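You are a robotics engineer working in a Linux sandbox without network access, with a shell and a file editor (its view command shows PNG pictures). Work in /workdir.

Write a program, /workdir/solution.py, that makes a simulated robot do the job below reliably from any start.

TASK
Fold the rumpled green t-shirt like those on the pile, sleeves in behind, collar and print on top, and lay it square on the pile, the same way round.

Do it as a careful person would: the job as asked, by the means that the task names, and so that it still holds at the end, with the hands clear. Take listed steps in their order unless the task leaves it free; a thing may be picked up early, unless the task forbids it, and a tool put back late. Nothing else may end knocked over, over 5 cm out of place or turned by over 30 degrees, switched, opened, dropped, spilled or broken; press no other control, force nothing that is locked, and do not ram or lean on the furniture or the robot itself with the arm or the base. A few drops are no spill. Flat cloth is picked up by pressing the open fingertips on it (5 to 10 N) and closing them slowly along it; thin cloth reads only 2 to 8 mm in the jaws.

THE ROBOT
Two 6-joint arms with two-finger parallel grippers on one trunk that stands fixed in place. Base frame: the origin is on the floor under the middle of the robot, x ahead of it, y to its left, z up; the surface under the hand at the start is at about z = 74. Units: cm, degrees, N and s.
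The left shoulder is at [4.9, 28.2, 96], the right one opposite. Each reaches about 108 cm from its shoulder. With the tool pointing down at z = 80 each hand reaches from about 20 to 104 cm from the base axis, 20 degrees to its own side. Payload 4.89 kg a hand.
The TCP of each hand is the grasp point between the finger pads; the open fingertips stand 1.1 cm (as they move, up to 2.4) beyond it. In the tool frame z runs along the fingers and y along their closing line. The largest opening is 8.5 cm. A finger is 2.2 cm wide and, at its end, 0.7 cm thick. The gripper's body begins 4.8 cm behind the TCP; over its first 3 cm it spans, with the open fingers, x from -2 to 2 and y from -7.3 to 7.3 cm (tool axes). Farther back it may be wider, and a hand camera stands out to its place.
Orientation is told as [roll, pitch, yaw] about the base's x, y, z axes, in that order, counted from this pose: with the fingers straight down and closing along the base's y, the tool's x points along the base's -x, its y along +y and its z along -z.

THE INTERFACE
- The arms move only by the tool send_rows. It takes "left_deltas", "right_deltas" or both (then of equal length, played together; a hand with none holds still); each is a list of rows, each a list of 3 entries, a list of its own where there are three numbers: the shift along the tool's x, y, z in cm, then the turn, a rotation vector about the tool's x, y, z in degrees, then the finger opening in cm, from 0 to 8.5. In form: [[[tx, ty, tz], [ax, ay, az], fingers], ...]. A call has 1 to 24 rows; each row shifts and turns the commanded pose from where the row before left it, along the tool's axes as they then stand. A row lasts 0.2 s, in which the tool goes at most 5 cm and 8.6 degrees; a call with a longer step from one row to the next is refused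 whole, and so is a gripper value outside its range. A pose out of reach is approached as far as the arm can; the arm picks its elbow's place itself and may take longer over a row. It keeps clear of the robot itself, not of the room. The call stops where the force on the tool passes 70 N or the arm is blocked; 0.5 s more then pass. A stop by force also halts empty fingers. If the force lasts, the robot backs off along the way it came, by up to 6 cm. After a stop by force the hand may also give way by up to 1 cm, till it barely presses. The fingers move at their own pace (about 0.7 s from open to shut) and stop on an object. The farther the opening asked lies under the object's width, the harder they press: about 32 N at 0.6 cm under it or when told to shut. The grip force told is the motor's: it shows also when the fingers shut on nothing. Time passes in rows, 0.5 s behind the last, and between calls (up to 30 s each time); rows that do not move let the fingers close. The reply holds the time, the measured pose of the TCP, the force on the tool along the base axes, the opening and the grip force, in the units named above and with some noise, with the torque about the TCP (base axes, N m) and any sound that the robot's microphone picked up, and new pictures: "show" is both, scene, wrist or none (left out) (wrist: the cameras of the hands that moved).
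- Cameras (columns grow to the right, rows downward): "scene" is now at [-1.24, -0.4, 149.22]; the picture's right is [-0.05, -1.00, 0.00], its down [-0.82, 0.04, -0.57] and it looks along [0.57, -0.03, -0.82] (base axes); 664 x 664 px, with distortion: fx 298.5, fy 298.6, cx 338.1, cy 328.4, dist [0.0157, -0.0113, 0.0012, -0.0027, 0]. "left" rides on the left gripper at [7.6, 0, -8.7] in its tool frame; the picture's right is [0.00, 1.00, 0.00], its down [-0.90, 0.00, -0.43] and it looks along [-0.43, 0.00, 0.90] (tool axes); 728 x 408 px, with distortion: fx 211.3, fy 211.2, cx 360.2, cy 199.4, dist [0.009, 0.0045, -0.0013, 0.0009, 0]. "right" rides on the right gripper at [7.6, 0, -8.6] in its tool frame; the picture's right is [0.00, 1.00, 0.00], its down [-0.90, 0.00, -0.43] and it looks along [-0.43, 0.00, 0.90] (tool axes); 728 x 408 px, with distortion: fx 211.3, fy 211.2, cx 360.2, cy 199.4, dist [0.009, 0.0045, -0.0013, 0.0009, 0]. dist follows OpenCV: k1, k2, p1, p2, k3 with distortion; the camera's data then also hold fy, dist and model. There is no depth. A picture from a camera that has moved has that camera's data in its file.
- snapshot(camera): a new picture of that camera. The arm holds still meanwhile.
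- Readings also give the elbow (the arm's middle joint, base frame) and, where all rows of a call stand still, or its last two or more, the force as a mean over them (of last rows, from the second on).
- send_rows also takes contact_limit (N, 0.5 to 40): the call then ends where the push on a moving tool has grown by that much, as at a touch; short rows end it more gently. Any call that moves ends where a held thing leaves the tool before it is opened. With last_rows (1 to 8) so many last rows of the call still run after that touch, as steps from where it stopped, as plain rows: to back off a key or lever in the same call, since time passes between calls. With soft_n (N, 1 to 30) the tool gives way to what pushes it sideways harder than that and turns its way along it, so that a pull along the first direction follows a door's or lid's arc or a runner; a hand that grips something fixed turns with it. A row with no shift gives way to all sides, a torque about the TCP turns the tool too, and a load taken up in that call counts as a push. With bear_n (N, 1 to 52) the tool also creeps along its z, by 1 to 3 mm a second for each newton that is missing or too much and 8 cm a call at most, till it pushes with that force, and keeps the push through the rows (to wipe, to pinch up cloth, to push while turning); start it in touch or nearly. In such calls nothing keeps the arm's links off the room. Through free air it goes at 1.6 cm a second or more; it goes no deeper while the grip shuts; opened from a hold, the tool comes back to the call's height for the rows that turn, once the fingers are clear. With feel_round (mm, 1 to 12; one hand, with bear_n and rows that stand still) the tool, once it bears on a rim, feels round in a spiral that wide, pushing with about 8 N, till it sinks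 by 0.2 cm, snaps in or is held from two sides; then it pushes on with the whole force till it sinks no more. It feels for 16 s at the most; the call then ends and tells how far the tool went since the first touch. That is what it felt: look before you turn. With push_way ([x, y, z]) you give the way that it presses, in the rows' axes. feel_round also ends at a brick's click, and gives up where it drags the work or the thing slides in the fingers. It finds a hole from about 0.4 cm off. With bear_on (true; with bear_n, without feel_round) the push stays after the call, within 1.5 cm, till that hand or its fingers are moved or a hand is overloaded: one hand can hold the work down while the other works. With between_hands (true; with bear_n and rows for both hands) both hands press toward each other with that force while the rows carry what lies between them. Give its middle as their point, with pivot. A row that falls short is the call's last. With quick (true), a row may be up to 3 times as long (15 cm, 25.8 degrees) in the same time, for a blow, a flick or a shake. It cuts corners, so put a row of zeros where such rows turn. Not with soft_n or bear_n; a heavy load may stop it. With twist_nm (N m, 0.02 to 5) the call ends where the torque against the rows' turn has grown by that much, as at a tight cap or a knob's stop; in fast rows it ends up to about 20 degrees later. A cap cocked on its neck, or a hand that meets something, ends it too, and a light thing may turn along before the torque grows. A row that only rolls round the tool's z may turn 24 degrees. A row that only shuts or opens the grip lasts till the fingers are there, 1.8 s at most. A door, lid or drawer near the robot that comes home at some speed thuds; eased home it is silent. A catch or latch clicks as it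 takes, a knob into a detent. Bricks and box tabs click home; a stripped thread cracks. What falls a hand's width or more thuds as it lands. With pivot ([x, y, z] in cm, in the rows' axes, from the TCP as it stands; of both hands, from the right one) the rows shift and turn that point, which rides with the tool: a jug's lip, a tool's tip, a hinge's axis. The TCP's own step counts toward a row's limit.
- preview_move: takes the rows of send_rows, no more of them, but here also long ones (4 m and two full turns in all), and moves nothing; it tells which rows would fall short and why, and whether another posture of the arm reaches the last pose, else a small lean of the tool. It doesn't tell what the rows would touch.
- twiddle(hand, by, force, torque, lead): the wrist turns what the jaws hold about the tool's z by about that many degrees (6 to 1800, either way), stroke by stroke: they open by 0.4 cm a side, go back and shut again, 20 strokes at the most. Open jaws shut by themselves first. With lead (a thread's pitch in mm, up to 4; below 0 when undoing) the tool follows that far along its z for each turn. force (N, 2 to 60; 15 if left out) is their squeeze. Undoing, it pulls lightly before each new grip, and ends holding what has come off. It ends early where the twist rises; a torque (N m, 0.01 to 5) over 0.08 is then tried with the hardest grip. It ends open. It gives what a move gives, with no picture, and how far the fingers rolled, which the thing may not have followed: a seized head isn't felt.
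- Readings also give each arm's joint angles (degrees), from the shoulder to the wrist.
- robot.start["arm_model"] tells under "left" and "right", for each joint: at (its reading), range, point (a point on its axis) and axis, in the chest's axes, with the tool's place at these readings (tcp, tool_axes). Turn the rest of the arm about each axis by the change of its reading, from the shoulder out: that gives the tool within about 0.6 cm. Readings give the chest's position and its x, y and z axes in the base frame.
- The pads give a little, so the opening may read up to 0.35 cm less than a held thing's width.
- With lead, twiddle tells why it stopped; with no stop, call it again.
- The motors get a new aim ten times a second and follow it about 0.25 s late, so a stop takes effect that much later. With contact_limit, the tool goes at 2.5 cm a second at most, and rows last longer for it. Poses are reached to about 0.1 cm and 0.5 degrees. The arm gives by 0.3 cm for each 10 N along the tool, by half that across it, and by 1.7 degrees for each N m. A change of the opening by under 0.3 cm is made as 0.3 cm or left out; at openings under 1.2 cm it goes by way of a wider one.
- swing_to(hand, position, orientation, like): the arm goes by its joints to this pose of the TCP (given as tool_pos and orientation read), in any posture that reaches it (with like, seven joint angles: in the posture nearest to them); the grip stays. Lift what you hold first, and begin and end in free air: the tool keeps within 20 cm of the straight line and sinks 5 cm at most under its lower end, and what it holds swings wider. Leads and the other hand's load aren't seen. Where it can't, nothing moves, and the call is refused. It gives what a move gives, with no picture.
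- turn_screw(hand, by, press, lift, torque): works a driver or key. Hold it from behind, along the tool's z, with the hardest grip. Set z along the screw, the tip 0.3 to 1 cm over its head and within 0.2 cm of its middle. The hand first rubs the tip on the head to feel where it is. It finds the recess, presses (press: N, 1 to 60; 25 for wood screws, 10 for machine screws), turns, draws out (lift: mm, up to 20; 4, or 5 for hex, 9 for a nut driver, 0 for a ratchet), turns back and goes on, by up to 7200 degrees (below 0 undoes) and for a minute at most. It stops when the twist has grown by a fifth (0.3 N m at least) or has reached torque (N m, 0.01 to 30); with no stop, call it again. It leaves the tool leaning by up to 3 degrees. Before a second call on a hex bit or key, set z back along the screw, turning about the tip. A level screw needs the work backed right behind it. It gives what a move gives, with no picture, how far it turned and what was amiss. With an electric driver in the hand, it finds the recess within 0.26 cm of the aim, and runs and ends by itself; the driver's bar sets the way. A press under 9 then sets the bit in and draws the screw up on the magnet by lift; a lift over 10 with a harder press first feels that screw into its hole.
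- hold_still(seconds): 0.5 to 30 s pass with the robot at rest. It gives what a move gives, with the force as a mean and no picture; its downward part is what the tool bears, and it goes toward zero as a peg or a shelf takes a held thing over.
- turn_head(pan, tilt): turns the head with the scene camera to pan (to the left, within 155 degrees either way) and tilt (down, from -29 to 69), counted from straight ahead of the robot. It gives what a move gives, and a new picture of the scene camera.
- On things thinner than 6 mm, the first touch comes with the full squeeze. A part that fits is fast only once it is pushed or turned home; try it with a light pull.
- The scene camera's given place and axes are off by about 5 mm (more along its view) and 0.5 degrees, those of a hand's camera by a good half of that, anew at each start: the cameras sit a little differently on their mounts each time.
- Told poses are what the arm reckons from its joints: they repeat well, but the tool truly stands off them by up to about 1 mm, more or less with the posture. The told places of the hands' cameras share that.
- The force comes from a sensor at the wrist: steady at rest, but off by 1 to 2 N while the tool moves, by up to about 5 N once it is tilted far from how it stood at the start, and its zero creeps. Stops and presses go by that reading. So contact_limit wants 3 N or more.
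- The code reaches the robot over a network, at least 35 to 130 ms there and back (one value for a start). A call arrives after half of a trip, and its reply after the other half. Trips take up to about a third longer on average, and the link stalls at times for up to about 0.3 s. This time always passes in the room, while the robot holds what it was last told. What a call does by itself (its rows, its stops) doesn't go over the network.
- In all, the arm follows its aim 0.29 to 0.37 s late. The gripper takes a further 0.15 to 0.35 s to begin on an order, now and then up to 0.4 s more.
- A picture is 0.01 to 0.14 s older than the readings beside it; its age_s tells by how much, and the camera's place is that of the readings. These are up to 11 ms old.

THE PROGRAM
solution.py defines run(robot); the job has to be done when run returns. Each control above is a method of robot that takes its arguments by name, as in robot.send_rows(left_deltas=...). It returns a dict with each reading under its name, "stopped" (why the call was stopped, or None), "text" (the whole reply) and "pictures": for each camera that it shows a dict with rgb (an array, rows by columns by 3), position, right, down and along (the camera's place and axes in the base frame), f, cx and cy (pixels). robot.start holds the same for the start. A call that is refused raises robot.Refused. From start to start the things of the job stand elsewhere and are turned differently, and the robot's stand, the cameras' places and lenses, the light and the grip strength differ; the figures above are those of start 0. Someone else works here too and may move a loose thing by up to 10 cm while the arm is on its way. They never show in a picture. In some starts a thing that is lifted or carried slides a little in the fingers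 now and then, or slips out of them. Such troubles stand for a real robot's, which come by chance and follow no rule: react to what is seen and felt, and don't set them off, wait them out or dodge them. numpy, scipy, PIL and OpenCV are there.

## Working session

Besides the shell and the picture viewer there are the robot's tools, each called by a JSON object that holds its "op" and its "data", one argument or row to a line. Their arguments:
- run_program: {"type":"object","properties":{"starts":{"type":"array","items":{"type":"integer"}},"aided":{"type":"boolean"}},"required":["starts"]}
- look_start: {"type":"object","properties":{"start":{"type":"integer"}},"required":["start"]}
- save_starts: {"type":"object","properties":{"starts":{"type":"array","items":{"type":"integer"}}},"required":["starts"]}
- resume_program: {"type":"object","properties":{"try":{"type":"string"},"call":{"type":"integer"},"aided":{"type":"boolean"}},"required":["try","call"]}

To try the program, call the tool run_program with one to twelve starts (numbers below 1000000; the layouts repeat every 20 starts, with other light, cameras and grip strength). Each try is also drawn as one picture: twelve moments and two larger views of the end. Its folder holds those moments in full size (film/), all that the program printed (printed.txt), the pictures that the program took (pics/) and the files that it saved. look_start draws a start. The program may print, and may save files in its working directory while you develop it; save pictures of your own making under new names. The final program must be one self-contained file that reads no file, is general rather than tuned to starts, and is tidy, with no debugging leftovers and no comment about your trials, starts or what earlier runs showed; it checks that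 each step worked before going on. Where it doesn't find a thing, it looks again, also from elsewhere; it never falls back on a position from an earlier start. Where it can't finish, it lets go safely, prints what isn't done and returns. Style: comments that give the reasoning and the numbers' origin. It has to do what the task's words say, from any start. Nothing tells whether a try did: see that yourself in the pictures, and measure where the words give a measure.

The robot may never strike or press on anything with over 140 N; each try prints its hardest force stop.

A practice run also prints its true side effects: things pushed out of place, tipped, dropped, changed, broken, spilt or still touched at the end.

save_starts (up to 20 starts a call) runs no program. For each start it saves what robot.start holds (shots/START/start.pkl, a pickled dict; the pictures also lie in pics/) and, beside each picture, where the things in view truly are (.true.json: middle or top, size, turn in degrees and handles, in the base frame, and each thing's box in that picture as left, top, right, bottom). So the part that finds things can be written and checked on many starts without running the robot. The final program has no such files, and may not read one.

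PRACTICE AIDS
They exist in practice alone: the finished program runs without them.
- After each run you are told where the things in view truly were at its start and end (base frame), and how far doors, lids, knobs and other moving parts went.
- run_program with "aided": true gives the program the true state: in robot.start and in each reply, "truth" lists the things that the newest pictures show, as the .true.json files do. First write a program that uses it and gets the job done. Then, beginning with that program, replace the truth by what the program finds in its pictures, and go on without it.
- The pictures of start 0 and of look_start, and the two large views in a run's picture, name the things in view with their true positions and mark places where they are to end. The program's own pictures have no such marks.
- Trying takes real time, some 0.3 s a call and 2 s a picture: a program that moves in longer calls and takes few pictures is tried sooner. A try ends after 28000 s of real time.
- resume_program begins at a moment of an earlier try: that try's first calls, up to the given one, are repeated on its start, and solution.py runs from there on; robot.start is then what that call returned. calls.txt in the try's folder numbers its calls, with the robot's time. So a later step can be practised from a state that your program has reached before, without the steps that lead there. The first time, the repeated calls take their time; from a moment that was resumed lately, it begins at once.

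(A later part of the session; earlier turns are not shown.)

```bash
cd /workdir && ls && wc -l main.py dev.py && cat main.py
```

```text
dev.py
e.py
fake.py
h0.py
kin.py
lib0.py
log.txt
main.py
mont.py
pics
runs
sheet.py
shots
solution.py
start0
t.py
t2.py
tools.py
v
vis0.py
  567 main.py
   27 dev.py
  594 total
"""Fold the rumpled t-shirt and lay it on the pile.

The shirt lies back up with its collar away from the robot. It is
  1. lifted by both shoulders and drawn out flat,
  2. folded in on the left, sleeve and all,
  3. rolled over onto its right sleeve, which leaves a strip with the print up,
  4. pinched across its middle, so that it hangs in half, and laid on the pile.
Before each step the robot looks, and what it sees decides which step is due.
Units are cm, degrees and N. On a shirt, u runs from the hem to the collar and v to the left.
"""
import math

import cv2
import numpy as np
from scipy.spatial.transform import Rotation

TABLE = 74.0
SIDE = {"left": 1, "right": -1}

# The left half of the flat shirt's outline (u, v), measured from above: hem, armpit, cuff,
# sleeve tip, shoulder seam, foot and point of the collar.
HEM, ARMPIT, CUFF, TIP = (0, 17.3), (28.5, 17.5), (27.8, 21.3), (36.3, 26.9)
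SEAM, NECK, COLLAR = (43, 15), (46, 7), (47.7, 5.9)

K = dict(reach=11.8, out=15, end=0, scoop=1.0, roll_scoop=1.0, press=1, pat=1, hem_half=9.8, top_half=9.0,
         bulge=0.1, inset=2.6, slack=1.5)


class Trouble(Exception):
    """A step did not go as planned."""


# ---------------------------------------------------------------- geometry

def unit(angle):
    return np.array([math.cos(math.radians(angle)), math.sin(math.radians(angle))])


class Frame:
    """Coordinates (u, v) on the table: an origin and the compass angle of u."""

    def __init__(self, origin, angle):
        self.origin, self.angle = np.array(origin, float), angle
        self.axes = np.array([unit(angle), unit(angle + 90)])

    def uv(self, xy):
        return (np.asarray(xy)[..., :2] - self.origin) @ self.axes.T

    def xy(self, u, v):
        return self.origin + np.array([u, v]) @ self.axes


DOWN = np.diag([-1.0, 1.0, -1.0])


def leaned(lean, way):
    """The turn that swings hanging fingertips by `lean` toward the compass angle `way`."""
    return Rotation.from_rotvec(np.append(unit(way - 90), 0) * lean, degrees=True).as_matrix()


def fingers_down(yaw):
    return Rotation.from_euler("z", yaw, degrees=True).as_matrix() @ DOWN


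def tip_ahead(opening):
    """How far the fingertips stand beyond the TCP: 2.4 when shut, 1.1 when open, on an arc."""
    return 2.4 - 5.3 * (1 - math.sqrt(1 - ((opening / 2 - 0.5) / 5.7) ** 2))


def reaches(hand, tip, rot):
    """Whether upper arm and forearm (82 cm together) can span this pose with a bent elbow.

    From the arm's model: it swings about an upright axis at (6, +-42) in a plane 13.3 cm aside
    from the wrist, which lies 26.6 cm behind the shut fingertips and 10 cm from the forearm's end.
    """
    wrist = tip - 26.6 * rot[:, 2] - [6, 42 * SIDE[hand], 96]
    aside = math.asin(13.3 / max(math.hypot(*wrist[:2]), 14))
    out = np.append(unit(math.degrees(math.atan2(wrist[1], wrist[0]) + SIDE[hand] * aside)), 0)
    link = np.cross(rot[:, 2], [-out[1], out[0], 0])
    wrist -= 10 * link / np.linalg.norm(link)
    return math.hypot(wrist @ out, wrist[2]) <= 79.5


def within_reach(hand, tip, rot):
    """The orientation, leaned away from the shoulder just as far as the reach demands."""
    way = math.degrees(math.atan2(tip[1] - 42 * SIDE[hand], tip[0] - 6))
    for lean in range(55):
        if reaches(hand, tip, leaned(lean, way) @ rot):
            return leaned(lean, way) @ rot
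    raise Trouble(f"the {hand} hand cannot reach {np.round(tip)}")


def at(xy, height, rot, opening=None):
    """A waypoint: the fingertips `height` over the table. No opening: the grip stays."""
    return np.array([xy[0], xy[1], TABLE + height]), rot, opening


# ---------------------------------------------------------------- moving

class Arms:
    def __init__(self, robot):
        self.robot, self.read = robot, dict(robot.start)
        self.opening = {hand: min(self.width(hand), 8.5) for hand in SIDE}

    def width(self, hand):
        return self.read[hand + "_width"]

    def rot(self, hand):
        return Rotation.from_euler("xyz", self.read[hand + "_orientation"], degrees=True).as_matrix() @ DOWN

    def tip(self, hand):
        return self.read[hand + "_tool_pos"] + self.rot(hand)[:, 2] * tip_ahead(self.opening[hand])

    def send(self, rows, **options):
        try:
            reply = self.robot.send_rows(**{hand + "_deltas": r for hand, r in rows.items()}, **options)
        except self.robot.Refused as why:
            raise Trouble(f"a move was refused: {why}")
        self.read.update(reply)
        self.opening.update({hand: r[-1][2] for hand, r in rows.items()})
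        if reply["stopped"] and "contact_limit" not in options:
            raise Trouble(reply["stopped"])
        return reply.get("pictures")

    def move(self, ways, step=4.5, show=None, **options):
        """Take the hands through their waypoints in straight lines, in time with each other."""
        now = {hand: (np.array(self.read[hand + "_tool_pos"]), self.rot(hand)) for hand in ways}
        opening = dict(self.opening)
        rows = {hand: [] for hand in ways}
        for goals in zip(*ways.values()):
            legs, count = {}, 1
            for hand, (tip, rot, wanted) in zip(ways, goals):
                opening[hand] = opening[hand] if wanted is None else float(wanted)
                rot = within_reach(hand, tip, rot)
                tcp = tip - rot[:, 2] * tip_ahead(opening[hand])
                shift, turn = tcp - now[hand][0], Rotation.from_matrix(now[hand][1].T @ rot).as_rotvec(degrees=True)
                # A row may hold 5 cm and 8.6 degrees.
                count = max(count, math.ceil(np.linalg.norm(shift) / step), math.ceil(np.linalg.norm(turn) / 8.4))
                legs[hand], now[hand] = (now[hand][1], shift, turn), (tcp, rot)
            for hand, (rot, shift, turn) in legs.items():
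                for i in range(count):
                    axes = rot @ Rotation.from_rotvec(turn * i / count, degrees=True).as_matrix()
                    rows[hand].append([(shift @ axes / count).tolist(), (turn / count).tolist(), opening[hand]])
        total = len(next(iter(rows.values())))
        for part in np.array_split(np.arange(total), math.ceil(total / 24)):
            if show and part[-1] == total - 1:
                options["show"] = show
            pictures = self.send({hand: r[part[0]:part[-1] + 1] for hand, r in rows.items()}, **options)
        return pictures

    def shift(self, hands, *offsets, **options):
        """Move by these offsets from where the hands stand, without turning."""
        return self.move({hand: [(self.tip(hand) + offset, self.rot(hand), None) for offset in offsets]
                          for hand in hands}, **options)

    def stay(self, hands, openings, **options):
        return self.send({hand: [[[0, 0, 0], [0, 0, 0], float(w)] for w in openings] for hand in hands}, **options)

    def check_grip(self, hands):
        """Cloth reads 0.2 to 0.8 cm in the jaws, and empty jaws read 0."""
        for hand in hands:
            if self.width(hand) < 0.1:
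                raise Trouble(f"the {hand} hand holds no cloth")

    def release(self, hands):
        """Open a little and draw the fingers out lengthwise, so that they take no cloth along."""
        self.stay(hands, [2.5])
        self.move({hand: [(self.tip(hand) - 5 * self.rot(hand)[:, 2] + [0, 0, up], self.rot(hand), None)
                          for up in (0, 8)] for hand in hands})


def together(*poses):
    """Turn poses for several hands into a list of waypoints for each hand."""
    return {hand: [pose[hand] for pose in poses] for hand in poses[0]}


# ---------------------------------------------------------------- seeing

PX = 5  # Pixels to a cm in the plan of the table; the cameras give 3 to 5.
CORNER = np.array([10.0, -80.0])
GRID = np.dstack(np.meshgrid(np.arange(10, 105, 1 / PX), np.arange(-80, 65, 1 / PX), indexing="ij"))


def in_plan(picture, image, z):
    """An image of this camera laid on the plane at height z, and where the camera sees that plane."""
    ray = np.dstack([GRID, np.full(GRID.shape[:2], z)]) - picture["position"]
    depth = np.maximum(ray @ picture["along"], 1e-3)
    x, y = np.clip(ray @ picture["right"] / depth, -3, 3), np.clip(ray @ picture["down"] / depth, -3, 3)
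    k1, k2, p1, p2, k3 = picture.get("dist", np.zeros(5))
    r2 = x * x + y * y
    scale = 1 + r2 * (k1 + r2 * (k2 + r2 * k3))
    col = picture["f"] * (x * scale + 2 * p1 * x * y + p2 * (r2 + 2 * x * x)) + picture["cx"]
    row = picture.get("fy", picture["f"]) * (y * scale + p1 * (r2 + 2 * y * y) + 2 * p2 * x * y) + picture["cy"]
    height, width = image.shape
    seen = (r2 < 4) & (col > 1) & (col < width - 2) & (row > 1) & (row < height - 2)
    if height < width:
        seen &= row < 215  # A hand's camera has the fingers in its picture from row 222 on.
    return cv2.remap(image, col.astype("f4"), row.astype("f4"), cv2.INTER_LINEAR), seen


def greenness(picture):
    """Above 0 on cloth. Ratios of colours ignore shade, and green against both others most casts.

    2 log G - log R - log B is 0.45 to 0.55 on the cloth and under 0.2 on the table; the second
    term rules out blue things.
    """
    r, g, b = np.log(cv2.GaussianBlur(picture["rgb"].astype("f4"), (0, 0), 0.8) + 6).transpose(2, 0, 1)
    return np.minimum(2 * g - r - b - 0.29, 2 * (g - b - 0.1))


def green_plan(pictures, z):
    """Where there is green at height z, and where the hands' cameras saw.

    Both hands have to agree, which trims what a raised part hides from one of them. The scene
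    camera is coarser and less well placed, so it only fills in what they don't see.
    """
    score = np.full(GRID.shape[:2], np.inf, "f4")
    for hand in SIDE.keys() & pictures.keys():
        green, seen = in_plan(pictures[hand], greenness(pictures[hand]), z)
        score[seen] = np.minimum(score, green)[seen]
    close = np.isfinite(score)
    score[~close] = -1
    if "scene" in pictures:
        green, seen = in_plan(pictures["scene"], greenness(pictures["scene"]), z)
        score[seen & ~close] = green[seen & ~close]
    mask = (cv2.GaussianBlur(score, (0, 0), 1) > 0).astype("u1")
    return cv2.morphologyEx(mask, cv2.MORPH_OPEN, np.ones((3, 3), "u1")), close


class Patch:
    """One piece of cloth in the plan: its outline, its points and those of a print on it."""

    def __init__(self, contour, green):
        self.outline = contour[:, 0, ::-1] / PX + CORNER
        self.mask = cv2.drawContours(np.zeros_like(green), [contour], -1, 1, -1)
        self.points = GRID[self.mask > 0]
        self.print = GRID[self.mask > green]
        self.middle, self.area = self.points.mean(0), len(self.points) / PX ** 2
        self.shows_print = len(self.print) / PX ** 2 > 30  # The whole print covers about 75 cm2.

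    def edges(self, frame, us):
        """The right and the left edge (v) at each of these u; nan where there is no cloth."""
        u, v = frame.uv(self.points).T
        cuts = [v[abs(u - line) < 0.3] for line in us]
        return np.array([(cut.min(), cut.max()) if len(cut) else (np.nan, np.nan) for cut in cuts]).T

    def length(self, frame):
        return frame.uv(self.points)[:, 0].max()

    def frame(self, upto):
        """The frame in the middle of the near edge, along the sides from there up to u = `upto`."""
        frame, us = Frame(self.middle, 0), np.arange(3.0, upto)
        for _ in range(4):
            u, v = frame.uv(self.points).T
            frame = Frame(frame.xy(np.percentile(u[abs(v) < 5], 0.3), 0), frame.angle)
            middles = self.edges(frame, us).mean(0)
            slope, offset = fit_line(us, middles)
            frame = Frame(frame.xy(0, offset), frame.angle + math.degrees(math.atan(slope)))
        return frame


def fit_line(us, vs):
    """Slope and offset by medians, which a tucked corner or a bulge doesn't sway."""
    us, vs = us[np.isfinite(vs)], vs[np.isfinite(vs)]
    if len(us) < 4:
        raise Trouble("the cloth has no clear edges")
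    i, j = np.triu_indices(len(us), len(us) // 3)
    slope = np.median((vs[j] - vs[i]) / (us[j] - us[i]))
    return slope, np.median(vs - slope * us)


def patches(green):
    contours = cv2.findContours(green, cv2.RETR_EXTERNAL, cv2.CHAIN_APPROX_NONE)[0]
    return [Patch(contour, green) for contour in contours if cv2.contourArea(contour) > 250 * PX ** 2]


def table_edge(picture):
    """The x of the table's near edge: the sharpest step from its dark face up to its light top."""
    light, seen = in_plan(picture, np.log(picture["rgb"].mean(2, dtype="f4") + 6), TABLE)
    profile = np.median(light[:35 * PX, seen[:35 * PX].all(0)], axis=1)
    return CORNER[0] + (np.argmax(profile[PX:] - profile[:-PX]) + PX / 2) / PX


def along(line, distances, closed=False):
    """The points at these distances along a line of points."""
    line = np.vstack([line, line[:1]]) if closed else np.array(line, float)
    run = np.append(0, np.cumsum(np.linalg.norm(np.diff(line, axis=0), axis=1)))
    distances = np.mod(distances, run[-1]) if closed else distances
    return np.stack([np.interp(distances, run, line[:, k]) for k in (0, 1)], -1)


def find_sleeves(shirt):
    """For each hand, the shirt's frame as that sleeve has it and how badly it fits (rms, cm).

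    The flat sleeve's outline, from 7 cm down the cuff over the tip to near the collar, is tried at
    every place of the seen outline. A corner of the hem can look alike, so the two are chosen as a
    pair: from tip to tip over the collar it is 60 cm, give or take what a rumple hides or adds.
    """
    outline = cv2.approxPolyDP(shirt.outline.astype("f4"), 0.3, True)
    outline = outline[::1 if cv2.contourArea(outline, True) < 0 else -1, 0]  # Clockwise.
    around = cv2.arcLength(outline, True)
    tips, offsets, fits = np.arange(0, around, 0.2), np.arange(-7.0, 20), {}
    for hand, side in SIDE.items():
        model = along(np.array([CUFF, TIP, SEAM, NECK]) * [1, side], math.dist(CUFF, TIP) + offsets) @ [1, 1j]
        seen = along(outline, tips[:, None] + side * offsets, closed=True) @ [1, 1j]
        a, b = model - model.mean(), seen - seen.mean(1, keepdims=True)
        turn = np.exp(1j * np.angle(b @ a.conj()))
        misfit = np.sqrt(np.mean(abs(b - turn[:, None] * a) ** 2, axis=1))
        fits[hand] = seen.mean(1) - turn * model.mean(), np.degrees(np.angle(turn)), misfit
    apart = (tips - tips[:, None]) % around
    cost = fits["left"][2][:, None] + fits["right"][2] + 0.1 * np.maximum(abs(apart - 60) - 6, 0)
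    best = np.unravel_index(cost.argmin(), cost.shape)
    return {hand: (Frame([origin[i].real, origin[i].imag], angle[i]), misfit[i])
            for i, (hand, (origin, angle, misfit)) in zip(best, fits.items())}


# ---------------------------------------------------------------- the job

class Job:
    def __init__(self, robot):
        self.arms = Arms(robot)
        self.pile = self.shirt = self.green = self.edge = None
        self.pile_height = 4.1

    def note(self, what):
        pass

    def look(self, left, right):
        """Look down from 42 cm over these places. The cameras stand out sideways, so that the
        wide side of their pictures takes in the shirt's whole length."""
        pictures = self.arms.move({hand: [at((min(max(x, 42), 64), y), 41, fingers_down(-90 * SIDE[hand]), 8.5)]
                                   for hand, (x, y) in zip(SIDE, (left, right))}, step=4.9, show="both")
        self.note("look")
        return pictures

    def survey(self, left, right):
        pictures = self.look(left, right)
        self.green, _ = green_plan(pictures, TABLE + 0.4)
        found = [p for p in patches(self.green) if abs(p.middle[1]) < 58]
        piles = [p for p in patches(green_plan(pictures, TABLE + self.pile_height)[0])
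                 if p.shows_print and 380 < p.area < 650]
        if piles:
            self.pile = piles[0]
        if self.pile is None:
            raise Trouble("the pile is not to be seen")
        found = [p for p in found if math.dist(p.middle, self.pile.middle) > 12]
        if not found:
            raise Trouble("the shirt is not to be seen")
        self.shirt = max(found, key=lambda p: p.area)
        if self.edge is None:
            self.edge = table_edge(pictures["left"])
        return pictures

    def survey_shirt(self, middle):
        return self.survey(np.add(middle, (0, 13)), np.add(middle, (0, -13)))

    def check_unmoved(self, pictures, spots):
        """Compare what the hovering hands see around their spots with the last look from above."""
        green, seen = green_plan(pictures, TABLE + 0.4)
        disc = cv2.getStructuringElement(cv2.MORPH_ELLIPSE, (4 * PX + 1,) * 2)  # 2 cm of play.
        changed = (green > cv2.dilate(self.green, disc)) | (green < cv2.erode(self.green, disc))
        seen &= np.any([np.linalg.norm(GRID - xy, axis=2) < 13 for xy in spots], axis=0)
        seen &= np.linalg.norm(GRID - self.pile.middle, axis=2) > 21  # The tall pile seems to shift.
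        self.note(f"changed {np.sum(changed & seen) / PX ** 2}")
        if np.sum(changed & seen) / PX ** 2 > 25:
            raise Trouble("the shirt has been moved")

    def pinch(self, spots, opening, scoop=0.0):
        """Press the open fingertips on the cloth and close them slowly. spots: hand -> (xy, rot, inward).

        With scoop the hand follows the closing `inward`, so that the inner finger pins the cloth
        where it lies and the outer one alone gathers the edge.
        """
        arms = self.arms
        hover = {hand: [at(xy, height, rot, opening) for height in (14, 7)] for hand, (xy, rot, _) in spots.items()}
        self.check_unmoved(arms.move(hover, step=4.9, show="wrist"), [xy for xy, _, _ in spots.values()])
        arms.move({hand: [at(xy, 1, rot)] for hand, (xy, rot, _) in spots.items()}, step=2)
        rows = {}
        for hand, (_, _, inward) in spots.items():
            follow = np.append(inward, 0) * 0.2 * scoop @ arms.rot(hand)
            rows[hand] = [[[0, 0, 0], [0, 0, 0], opening]] * 3
            for wanted in np.arange(opening - 0.4, -0.1, -0.4).clip(0).tolist():
                if scoop:
                    rows[hand].append([follow.tolist(), [0, 0, 0], rows[hand][-1][2]])
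                rows[hand].append([[0, 0, 0], [0, 0, 0], wanted])
            rows[hand].append([[0, 0, 0], [0, 0, 0], 0.0])
        arms.send(rows, bear_n=7.5)
        self.note("pinch")
        arms.check_grip(spots)

    def spread(self):
        """Lift the shirt by its shoulders till it hangs free, and draw it out along the table."""
        arms, spots = self.arms, {}
        slope = math.degrees(math.atan2(SEAM[0] - TIP[0], TIP[1] - SEAM[1]))
        u, v = along([TIP, SEAM, NECK], K["reach"]) - 1.2 * unit(slope)
        for hand, (frame, misfit) in find_sleeves(self.shirt).items():
            side = SIDE[hand]
            self.note(f"sleeve {hand} {frame.angle:.0f} {misfit:.2f} {frame.xy(TIP[0], side * TIP[1])}")
            outward = frame.angle + side * slope
            spots[hand] = frame.xy(u, side * v), fingers_down(outward - side * 90), -unit(outward)
        self.pinch(spots, 3.6)

        hem = max(self.edge + 4, 30)
        y, x = max(self.pile.middle[1] + 45, 4), hem + u

        def hands(x, height, back=0, toe=0, out=0):
            return {hand: at((x, y + side * (v + 1)), height,
                             leaned(back, 180) @ leaned(out, side * 90) @ fingers_down(side * (toe - 90)))
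                    for hand, side in SIDE.items()}

        start = max(hem - 12, 20)
        arms.move(together({hand: at(xy, 8, rot) for hand, (xy, rot, _) in spots.items()},
                           hands(start + 16, 30), hands(start, 47, 15)), show="scene")
        self.note("hang")
        arms.check_grip(SIDE)
        out = K["out"]
        if K["end"] == 0:
            way = [hands(x - 11, 10, 20, 10, out), hands(x - 2, 7, 25, 18, out), hands(x - 3.5, 3.5, 25, 20, out),
                   hands(x - 4, 1.3, 25, 20, out), hands(x, 1.2, 25, 20)]
        else:
            way = [hands(x - 17, 14, 25, 10, out), hands(x - 9, 7, 35, 18, out), hands(x - 3, 4, 40, 22, out),
                   hands(x - 4.5, 1.6, 40, 22, out), hands(x, 1.2, 35, 22)]
        arms.move(together(hands(start + 7, 40, 15), *way), step=4, show="both")
        self.note("laid")
        arms.release(SIDE)
        return hem + 24, y

    def turn_over(self, frame, folds, lean, bulge, end_height):
        """Carry the pinched edge over to the right. folds: hand -> (v of the hinge, length, further).

        Straight up to over the hinge and straight down again keeps the cloth just slack, so the
        rest is not dragged along; a little of the arc (bulge) takes up most of that slack.
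        """
        arms, ways = self.arms, {}
        for hand, (hinge, length, further) in folds.items():
            u, v = frame.uv(arms.tip(hand))
            ways[hand] = []
            for t in np.linspace(0, 1, 13)[1:]:
                across = length * ((1 - bulge) * (1 - 2 * t) + bulge * math.cos(math.pi * t))
                up = length * ((1 - bulge) * (1 - abs(1 - 2 * t)) + bulge * math.sin(math.pi * t))
                across += (v - hinge - length) * max(0, 1 - 3 * t) - further * max(0, 2 * t - 1)
                rot = leaned(lean * np.clip(2 * t - 0.6, 0, 1), frame.angle + 90) @ arms.rot(hand)
                ways[hand].append(at(frame.xy(u, hinge + across), up + 0.3 + end_height * t, rot))
        arms.move(ways, show="wrist")
        self.note("turned")
        arms.check_grip(folds)
        arms.release(folds)

    def half_width(self, u):
        return np.interp(u, [0, NECK[0]], [K["hem_half"], K["top_half"]])

    def fold_left(self, frame):
        """Fold the left side in: one hand takes the sleeve's tip, the other the side by the hem."""
        points = frame.uv(self.shirt.points)
        tip = points[np.argmax(points @ unit(82))]
        edges = {"left": (tip[0] - 0.6, tip[1] - 0.3), "right": (3, self.shirt.edges(frame, [3])[1, 0])}
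        scoop = K["scoop"]
        opening = 3.6 if scoop < 0.6 else 2.8
        self.pinch({hand: (frame.xy(u, v + 0.6 - opening / 2), fingers_down(frame.angle), -frame.axes[1])
                    for hand, (u, v) in edges.items()}, opening, scoop)
        shift = 1.1 * (1 - scoop)
        folds = {}
        for hand, (u, v) in edges.items():
            hinge = self.half_width(u) - 1.2 * (1 - K["roll_scoop"])
            folds[hand] = hinge + shift, v + 0.6 - opening - hinge, K["slack"] + (1.5 if hand == "left" else 0)
        self.turn_over(frame, folds, 40, 0.15, 1.5)
        return frame.xy(24, -3)

    def roll(self, frame):
        """Turn the body over onto its right sleeve, which brings the print up."""
        us = np.arange(2.0, 42)
        line = np.poly1d(fit_line(us, self.shirt.edges(frame, us)[1]))
        places = {"left": 39, "right": 4}
        scoop = K["roll_scoop"]
        self.pinch({hand: (frame.xy(u, line(u) - 1.2), fingers_down(frame.angle), -frame.axes[1])
                    for hand, u in places.items()}, 3.6, scoop)
        self.turn_over(frame, {hand: (-self.half_width(u), line(u) - 3 + self.half_width(u), 1.2)
                               for hand, u in places.items()}, 20, K["bulge"], 2)
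        return frame.xy(24, -19)

    def press(self, frame):
        """Press both side folds at a few places, lest they spring open when the strip hangs."""
        us = np.array([42.5, 37, 31.5, 14, 8.5, 3])
        for u, right, left in zip(us, *self.shirt.edges(frame, us)):
            spots = {"left": frame.xy(u, left - 0.8), "right": frame.xy(u, right + 0.8)}
            self.dab({hand: (xy, fingers_down(frame.angle - 90 * SIDE[hand])) for hand, xy in spots.items()}, 0, 2)
        self.arms.shift(SIDE, (0, 0, 8))

    def dab(self, spots, floor, opening, force=12):
        arms = self.arms
        arms.move({hand: [(np.append(arms.tip(hand)[:2], max(arms.tip(hand)[2], TABLE + floor + 4)), arms.rot(hand), None),
                          at(xy, floor + 4, rot, opening), at(xy, floor + 1, rot)] for hand, (xy, rot) in spots.items()})
        arms.stay(spots, [opening] * 6, bear_n=force)
        self.note("dab")

    def stack(self, frame):
        """Pinch the strip across its middle, so that it hangs in half, and lay that on the pile."""
        arms, top = self.arms, self.pile_height
        pile = self.pile.frame(20)
        size = self.pile.length(pile)
        self.note(f"pile {pile.origin} {pile.angle:.1f} {size:.1f} {self.pile.middle}")
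        u = self.shirt.length(frame) - size - 1
        right, left = np.median(self.shirt.edges(frame, [u - 2, u, u + 2]), axis=1)
        half = (left - right) / 2 - K["inset"]

        def hands(frame, u, height, forward=0, v=0):
            return {hand: at(frame.xy(u, v + side * half), height, leaned(forward, frame.angle)
                             @ leaned(aside[hand], frame.angle - 90) @ fingers_down(frame.angle - 90 * side))
                    for hand, side in SIDE.items()}

        aside = {"left": 12, "right": 5}
        while aside["left"] < 24 and not reaches("left", *hands(pile, size + 2, top + 20.5, 40)["left"][:2]):
            aside["left"] += 2
        self.note(f"aside {aside}")
        grip = hands(frame, u, 0, v=(left + right) / 2)
        self.pinch({hand: (tip[:2], rot, np.zeros(2)) for hand, (tip, rot, _) in grip.items()}, 6.0)
        arms.move(together(*(hands(frame, u, height, v=(left + right) / 2) for height in (8, 29))), step=3, show="scene")
        arms.check_grip(SIDE)
        forward = next((f for f in (20, 30) if reaches("left", *hands(pile, size + 2, top + 20.5, f)["left"][:2])), 40)
        arms.move(together(hands(pile, size + 2, top + 25, forward)), step=3, show="both")
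        self.note("over")
        arms.check_grip(SIDE)
        arms.move(together(hands(pile, size + 2, top + 20.5, forward), hands(pile, size - 4, top + 19.5, forward),
                           hands(pile, 12, top + 14.5, forward / 2), hands(pile, 6, top + 7, 5),
                           hands(pile, 2.9, top + 1.8)), step=2.5)
        self.note("down")
        arms.stay(SIDE, [3])
        arms.move(together(hands(pile, 0, top + 2.8), hands(pile, -0.5, top + 6)), step=2)
        if K["pat"]:
            self.look(pile.xy(12, 22), pile.xy(12, -4))
            for v in (5, -5):
                self.dab({"right": (pile.xy(1.8, v), fingers_down(pile.angle + 180))}, top + 0.8, 4.5, 8)
            arms.shift(["right"], (0, 0, 8))
        else:
            arms.shift(SIDE, (0, 0, 6))
        self.look(pile.xy(12, 18), pile.xy(12, -4))

    def do(self):
        self.arms.robot.turn_head(pan=0, tilt=55)
        self.survey((54, 14), (54, -18))
        for attempt in range(2):
            middle = self.spread()
            self.survey_shirt(middle)
            frame = self.shirt.frame(25)
            right, left = self.shirt.edges(frame, np.arange(2.0, 25))
            self.note(f"flat {frame.origin} {frame.angle:.1f} L {self.shirt.length(frame):.1f} {right.round(1)[::4]} {left.round(1)[::4]}")
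            if abs(self.shirt.length(frame) - COLLAR[0]) < 2 and np.all(abs(left - right - 2 * HEM[1]) < 3):
                break
        self.survey_shirt(self.fold_left(frame))
        us = np.arange(2.0, 25)
        slope, offset = fit_line(us, self.shirt.edges(frame, us)[0])
        frame = Frame(frame.xy(0, offset + HEM[1]), frame.angle + math.degrees(math.atan(slope)))
        self.note(f"half {frame.origin} {frame.angle:.1f} {self.shirt.edges(frame, np.arange(2, 45, 6)).round(1).tolist()}")
        middle = self.roll(frame)
        for again in (K["press"], 0):
            self.survey(middle + (0, 6), self.pile.middle + (0, 4))
            frame = self.shirt.frame(42)
            self.note(f"strip {frame.origin} {frame.angle:.1f} L {self.shirt.length(frame):.1f} print {frame.uv(self.shirt.print).mean(0).round(1)} "
                      f"{np.diff(self.shirt.edges(frame, np.arange(2, 45, 6)), axis=0).round(1).tolist()}")
            if not again:
                break
            self.press(frame)
        self.stack(frame)


def run(robot):
    Job(robot).do()
```

```bash
cd /workdir && cat dev.py tools.py sheet.py mont.py t2.py fake.py; ls runs 2>/dev/null; nproc
```

```text
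# ---- development harness
import time as _t
_IDS={0: 56.35, 1: 50.59, 2: 67.77, 3: 58.87, 4: 55.5, 5: 54.82, 6: 60.36, 7: 65.46, 8: 59.37, 9: 55.72, 10: 65.35, 11: 52.73, 12: 70.62, 13: 57.47, 14: 65.18, 15: 66.61, 16: 66.57, 17: 52.75, 18: 54.16, 19: 58.88}
def _note(self, what):
    r=self.arms.read
    s=f"[{r['time_s']:.0f}s/{_t.time()-_T0:.0f}] {what}"
    if what in ('pinch','hang','laid','turned','over','down','dab'):
        s+=''.join(f" {h[0]} {np.round(self.arms.tip(h)-[0,0,74],1).tolist()} w{r[h+'_width']}/{r[h+'_grip_force']} F{r[h+'_contact_force'][2]}" for h in SIDE)
    if what=='look':
        for t in r.get('truth') or []:
            if t['name']=='green t-shirt': s+=f" T own {t['own_corners']} neck {t['neck']} top {t['top_z']} open {t['lies_open']}"
    _LOG.append(s)
Job.note=_note
_run=run
def run(robot):
    global _T0,_LOG
    _T0=_t.time(); _LOG=[]
    x=robot.start['left_tool_pos'][0]
    i=min(_IDS,key=lambda i:abs(_IDS[i]-x))
    K.update(VARIANTS.get(i,{}))
    _LOG.append(f"layout {i} {VARIANTS.get(i)}")
    try: _run(robot)
    except Exception:
        import traceback; _LOG.append(traceback.format_exc()[-900:]); print(_LOG[-1][-200:])
    open('log.txt','w').write('\n'.join(_LOG)+'\n')
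import pickle, cv2, numpy as np, json
def project(pic,P):
    d=np.asarray(P,float)-np.asarray(pic['position'])
    z=d@np.asarray(pic['along']); z=np.where(z>1e-3,z,np.nan)
    x=d@np.asarray(pic['right'])/z; y=d@np.asarray(pic['down'])/z
    k1,k2,p1,p2,k3=pic.get('dist',[0]*5)
    r2=x*x+y*y; s=1+k1*r2+k2*r2*r2+k3*r2**3
    xd=x*s+2*p1*x*y+p2*(r2+2*x*x); yd=y*s+p1*(r2+2*y*y)+2*p2*x*y
    bad=~(r2<5)
    u=pic['f']*xd+pic['cx']; v=pic.get('fy',pic['f'])*yd+pic['cy']
    return np.where(bad,-1e4,u),np.where(bad,-1e4,v)
def ortho(pic,z=74.2,xr=(10,100),yr=(-70,60),s=8,grid=True):
    xs=xr[1]-np.arange(int((xr[1]-xr[0])*s))/s; ys=yr[1]-np.arange(int((yr[1]-yr[0])*s))/s
    X,Y=np.meshgrid(xs,ys,indexing='ij')
    u,v=project(pic,np.stack([X,Y,np.full_like(X,z)],-1))
    im=cv2.remap(np.ascontiguousarray(pic['rgb'][:,:,::-1]),u.astype('f4'),v.astype('f4'),cv2.INTER_CUBIC)
    if grid:
        ov=im.copy()
        for x in range(int(np.ceil(xr[0]/10))*10,int(xr[1])+1,10):
            r=int((xr[1]-x)*s); cv2.line(ov,(0,r),(im.shape[1],r),(255,255,255),1); cv2.putText(im,str(x),(2,r-2),0,.4,(255,0,0),1); cv2.putText(ov,str(x),(2,r-2),0,.4,(255,0,0),1)
        for y in range(int(np.ceil(yr[0]/10))*10,int(yr[1])+1,10):
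            c=int((yr[1]-y)*s); cv2.line(ov,(c,0),(c,im.shape[0]),(255,255,255),1); cv2.putText(im,str(y),(c+2,12),0,.4,(255,0,0),1); cv2.putText(ov,str(y),(c+2,12),0,.4,(255,0,0),1)
        im=cv2.addWeighted(im,.75,ov,.25,0)
    return im
def loadpic(path):
    p=json.load(open(path.replace('.png','.json')))
    p={k:(np.array(v) if isinstance(v,list) else v) for k,v in p.items()}
    p['rgb']=cv2.imread(path)[:,:,::-1].copy(); return p
def start(i): return pickle.load(open(f'/workdir/shots/{i}/start.pkl','rb'))
def gam(im,g=0.7): return (255*(im/255.)**g).astype('u1')
def tile(ims,n):
    ims=list(ims)
    while len(ims)%n: ims.append(ims[0]*0)
    return np.vstack([np.hstack(ims[i:i+n]) for i in range(0,len(ims),n)])
import sys,glob,cv2,numpy as np
from tools import *
# usage: sheet.py run cols scale names...
run,cols,sc=sys.argv[1],int(sys.argv[2]),float(sys.argv[3])
d=glob.glob(f'/workdir/runs/{run}*')[0]
ims=[]
for n in sys.argv[4:]:
    for f in sorted(glob.glob(f'{d}/pics/{n}.png') or glob.glob(f'{d}/{n}.png')):
        im=gam(cv2.imread(f),.65)
        if im.shape[:2]==(664,664): im=cv2.resize(im[100:436,32:632],(728,408),interpolation=cv2.INTER_CUBIC)
        else: im=cv2.resize(im,(728,408))
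        im=cv2.resize(im,None,fx=sc,fy=sc,interpolation=cv2.INTER_AREA if sc<1 else cv2.INTER_CUBIC)
        cv2.putText(im,f.split('/')[-1][:-4],(4,16),0,.55,(0,0,255),2); ims.append(im)
cv2.imwrite('/workdir/v/s.png',tile(ims,cols))
import sys,glob,re,cv2,numpy as np
from tools import *
# usage: mont.py run scale idx,idx,... (indices into the scene pictures) -> top views, one row for each start
run,s=sys.argv[1],float(sys.argv[2]); idx=[int(x) for x in sys.argv[3].split(',')]
yr=(-30,45) if len(sys.argv)<5 else eval(sys.argv[4])
rows=[]
for d in sorted(glob.glob(f'/workdir/runs/{run}*'),key=lambda x:int(re.findall(r'start(\d+)',x)[0])):
    fs=sorted(glob.glob(d+'/pics/*scene.png')); row=[]
    for i in idx:
        if i<len(fs):
            im=gam(ortho(loadpic(fs[i]),xr=(24,88),yr=yr,s=s),.6); cv2.putText(im,d.split('_')[-1][5:]+':'+fs[i].split('/')[-1][:3],(25,30),0,.6,(0,0,255),2)
        else: im=np.zeros((int(64*s),int((yr[1]-yr[0])*s),3),'u1')
        row.append(im)
    rows.append(row)
if len(idx)<len(rows): rows=list(zip(*rows))
cv2.imwrite('/workdir/v/a.png',np.vstack([np.hstack(r) for r in rows]))
from fake import *
exec(open('main.py').read()); VARIANTS={}; exec(open('dev.py').read())
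d='runs/004_start3/pics/'
L=lambda n:{k:loadpic(d+n+'_'+k+'.png') for k in('left','right','scene')}
table_edge=lambda p:26.
f=Fake(3,[{'scene':start(3)['pictures']['scene'],'left':start(3)['pictures']['left']},L('009'),L('017'),L('025')])
run(f); print(open('log.txt').read())
"""Kinematic stand-in: plays the program against stored pictures, to catch slips in the code."""
import sys,numpy as np,math
from scipy.spatial.transform import Rotation as Rot
from tools import *
import kin
DOWN=np.diag([-1.,1.,-1.])
class Fake:
    class Refused(Exception): pass
    def __init__(s,i,looks):
        s.start=start(i); s.r=dict(s.start); s.looks=looks; s.k=0; s.worst=99
        s.P={h:(np.array(s.r[h+'_tool_pos']),Rot.from_euler('xyz',s.r[h+'_orientation'],degrees=True).as_matrix()@DOWN) for h in('left','right')}
    def turn_head(s,**k): return s.r
    def send_rows(s,left_deltas=None,right_deltas=None,show=None,**k):
        for h,rows in (('left',left_deltas),('right',right_deltas)):
            if not rows: continue
            assert 1<=len(rows)<=24,len(rows)
            p,R=s.P[h]
            for t,a,w in rows:
                assert np.linalg.norm(t)<=5 and np.linalg.norm(a)<=8.6 and 0<=w<=8.5 and type(w) in(float,int),(t,a,w)
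                p=p+R@t; R=R@Rot.from_rotvec(a,degrees=True).as_matrix()
            s.P[h]=(p,R); s.r[h+'_tool_pos']=p.tolist(); s.r[h+'_orientation']=Rot.from_matrix(R@DOWN).as_euler('xyz',degrees=True).tolist(); s.r[h+'_width']=max(w,.4)
        s.r['time_s']+=.2*len(rows)+.5
        kin.check(*s.P['left'],*s.P['right'],f"{s.r['time_s']:.0f}")
        if show=='both' and s.r['left_width']>8:
            s.r['pictures']=s.looks[min(s.k,len(s.looks)-1)]; s.k+=1
        return dict(s.r)
002_start2
003_start2
003_start3
003_start7
004_start13
004_start16
004_start18
004_start2
004_start3
004_start7
005_start3
006_start3
007_start3
008_start3
2
```

```bash
cd /workdir && cat > mk.sh <<'E'
#!/bin/bash
(cat main.py; echo "VARIANTS=$1"; cat dev.py) > solution.py
python -c "import ast;ast.parse(open('/workdir/solution.py').read())" && echo built
E
chmod +x mk.sh
./mk.sh "{5:{},10:dict(reach=12.5,out=25),11:dict(scoop=0,roll_scoop=0),6:dict(end=1),8:dict(press=0,pat=0),0:dict(out=0,press=0),13:dict(reach=12.5,end=1,pat=0),14:dict(scoop=0.5,roll_scoop=0.5),17:dict(out=25,end=1),2:dict(reach=12.8),3:dict(press=0),7:dict(hem_half=10.3,top_half=9.3)}"; python t2.py | tail -40 | cut -c1-220
```

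```text
built
113                    err 0.0 0.0 elb 33 98 q5 89 90 q6 -42 -114 gap 12.4 w3/w2 ymin -59.3 w1 low 90 sh
layout 3 None
[3s/0] look
[3s/0] sleeve left -3 0.33 [68.46106674 25.55445541]
[3s/0] sleeve right -38 0.24 [ 52.56931768 -19.50911172]
[5s/0] changed 0.0
[10s/0] pinch l [72.7, 14.5, 0.9] w0.4/0.1 F0.0 r [63.0, -13.9, 0.9] w0.4/0.1 F0.0
[14s/0] hang l [20.0, 21.6, 47.0] w0.4/0.1 F0.0 r [20.0, -12.4, 47.0] w0.4/0.1 F0.0
[19s/0] laid l [71.0, 21.6, 1.2] w0.4/0.1 F0.0 r [71.0, -12.4, 1.2] w0.4/0.1 F0.0
[23s/0] look
[23s/1] flat [36.62557777  7.56151156] 1.1 L 47.5 [-17.4 -17.3 -17.2 -17.4 -17.3 -17.4] [17.2 17.3 17.2 17.2 17.3 17.4]
[26s/1] changed 0.0
[31s/1] pinch l [72.7, 31.9, 1.0] w0.4/0.1 F0.0 r [39.3, 22.8, 1.0] w0.4/0.1 F0.0
[34s/1] turned l [73.3, 0.0, 1.8] w0.4/0.1 F0.0 r [39.6, 10.4, 1.8] w0.4/0.1 F0.0
[39s/1] look
[39s/1] half [36.60258133  8.7113335 ] -0.0 [[-17.3, -17.1, -17.3, -17.3, -17.1, -24.9, -23.9, -13.1], [9.9, 9.9, 10.1, 10.1, 10.1, 10.1, 10.3, 11.5]]
[42s/1] changed 0.0
[48s/1] pinch l [75.6, 15.9, 0.9] w0.4/0.1 F0.0 r [40.6, 15.6, 0.9] w0.4/0.1 F0.0
[51s/1] turned l [75.6, -18.0, 2.3] w0.4/0.1 F0.0 r [40.6, -18.9, 2.3] w0.4/0.1 F0.0
[56s/1] look
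[56s/2] strip [ 36.58436256 -10.87025454] -0.4 L 48.9 print [30.2  0.9] [[20.6, 20.4, 20.4, 20.4, 20.4, 20.4, 20.8, 20.4]]
[61s/2] dab l [79.2, -1.8, 1.0] w2.0/0.1 F0.0 r [79.0, -20.2, 1.0] w2.0/0.1 F0.0
[64s/2] dab l [73.7, -1.6, 1.0] w2.0/0.1 F0.0 r [73.5, -20.8, 1.0] w2.0/0.1 F0.0
[67s/2] dab l [68.2, -1.8, 1.0] w2.0/0.1 F0.0 r [68.0, -20.6, 1.0] w2.0/0.1 F0.0
[70s/2] dab l [50.7, -1.6, 1.0] w2.0/0.1 F0.0 r [50.5, -20.4, 1.0] w2.0/0.1 F0.0
[74s/2] dab l [45.2, -1.4, 1.0] w2.0/0.1 F0.0 r [45.0, -20.4, 1.0] w2.0/0.1 F0.0
[76s/2] dab l [39.7, -1.6, 1.0] w2.0/0.1 F0.0 r [39.5, -20.2, 1.0] w2.0/0.1 F0.0
[80s/2] look
[80s/2] strip [ 36.58436256 -10.87025454] -0.4 L 48.9 print [30.2  0.9] [[20.6, 20.4, 20.4, 20.4, 20.4, 20.4, 20.8, 20.4]]
[80s/2] pile [ 35.89455774 -42.86591437] 2.5 24.1 [ 47.68605057 -41.98371404]
[80s/2] aside {'left': 12, 'right': 5}
[82s/2] changed 0.0
[88s/2] pinch l [60.4, -3.5, 0.5] w0.4/0.1 F0.0 r [60.3, -18.6, 0.5] w0.4/0.1 F0.0
[93s/2] over l [61.6, -34.1, 29.1] w0.4/0.1 F0.0 r [62.3, -49.3, 29.1] w0.4/0.1 F0.0
[96s/2] down l [38.5, -35.1, 5.9] w0.4/0.1 F0.0 r [39.1, -50.3, 5.9] w0.4/0.1 F0.0
[101s/2] look
[106s/2] dab l [46.9, -20.4, 41.0] w8.5/0.1 F0.0 r [37.5, -37.8, 5.9] w4.5/0.1 F0.0
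[109s/2] dab l [46.9, -20.4, 41.0] w8.5/0.1 F0.0 r [37.9, -47.8, 5.9] w4.5/0.1 F0.0
[113s/2] look
```

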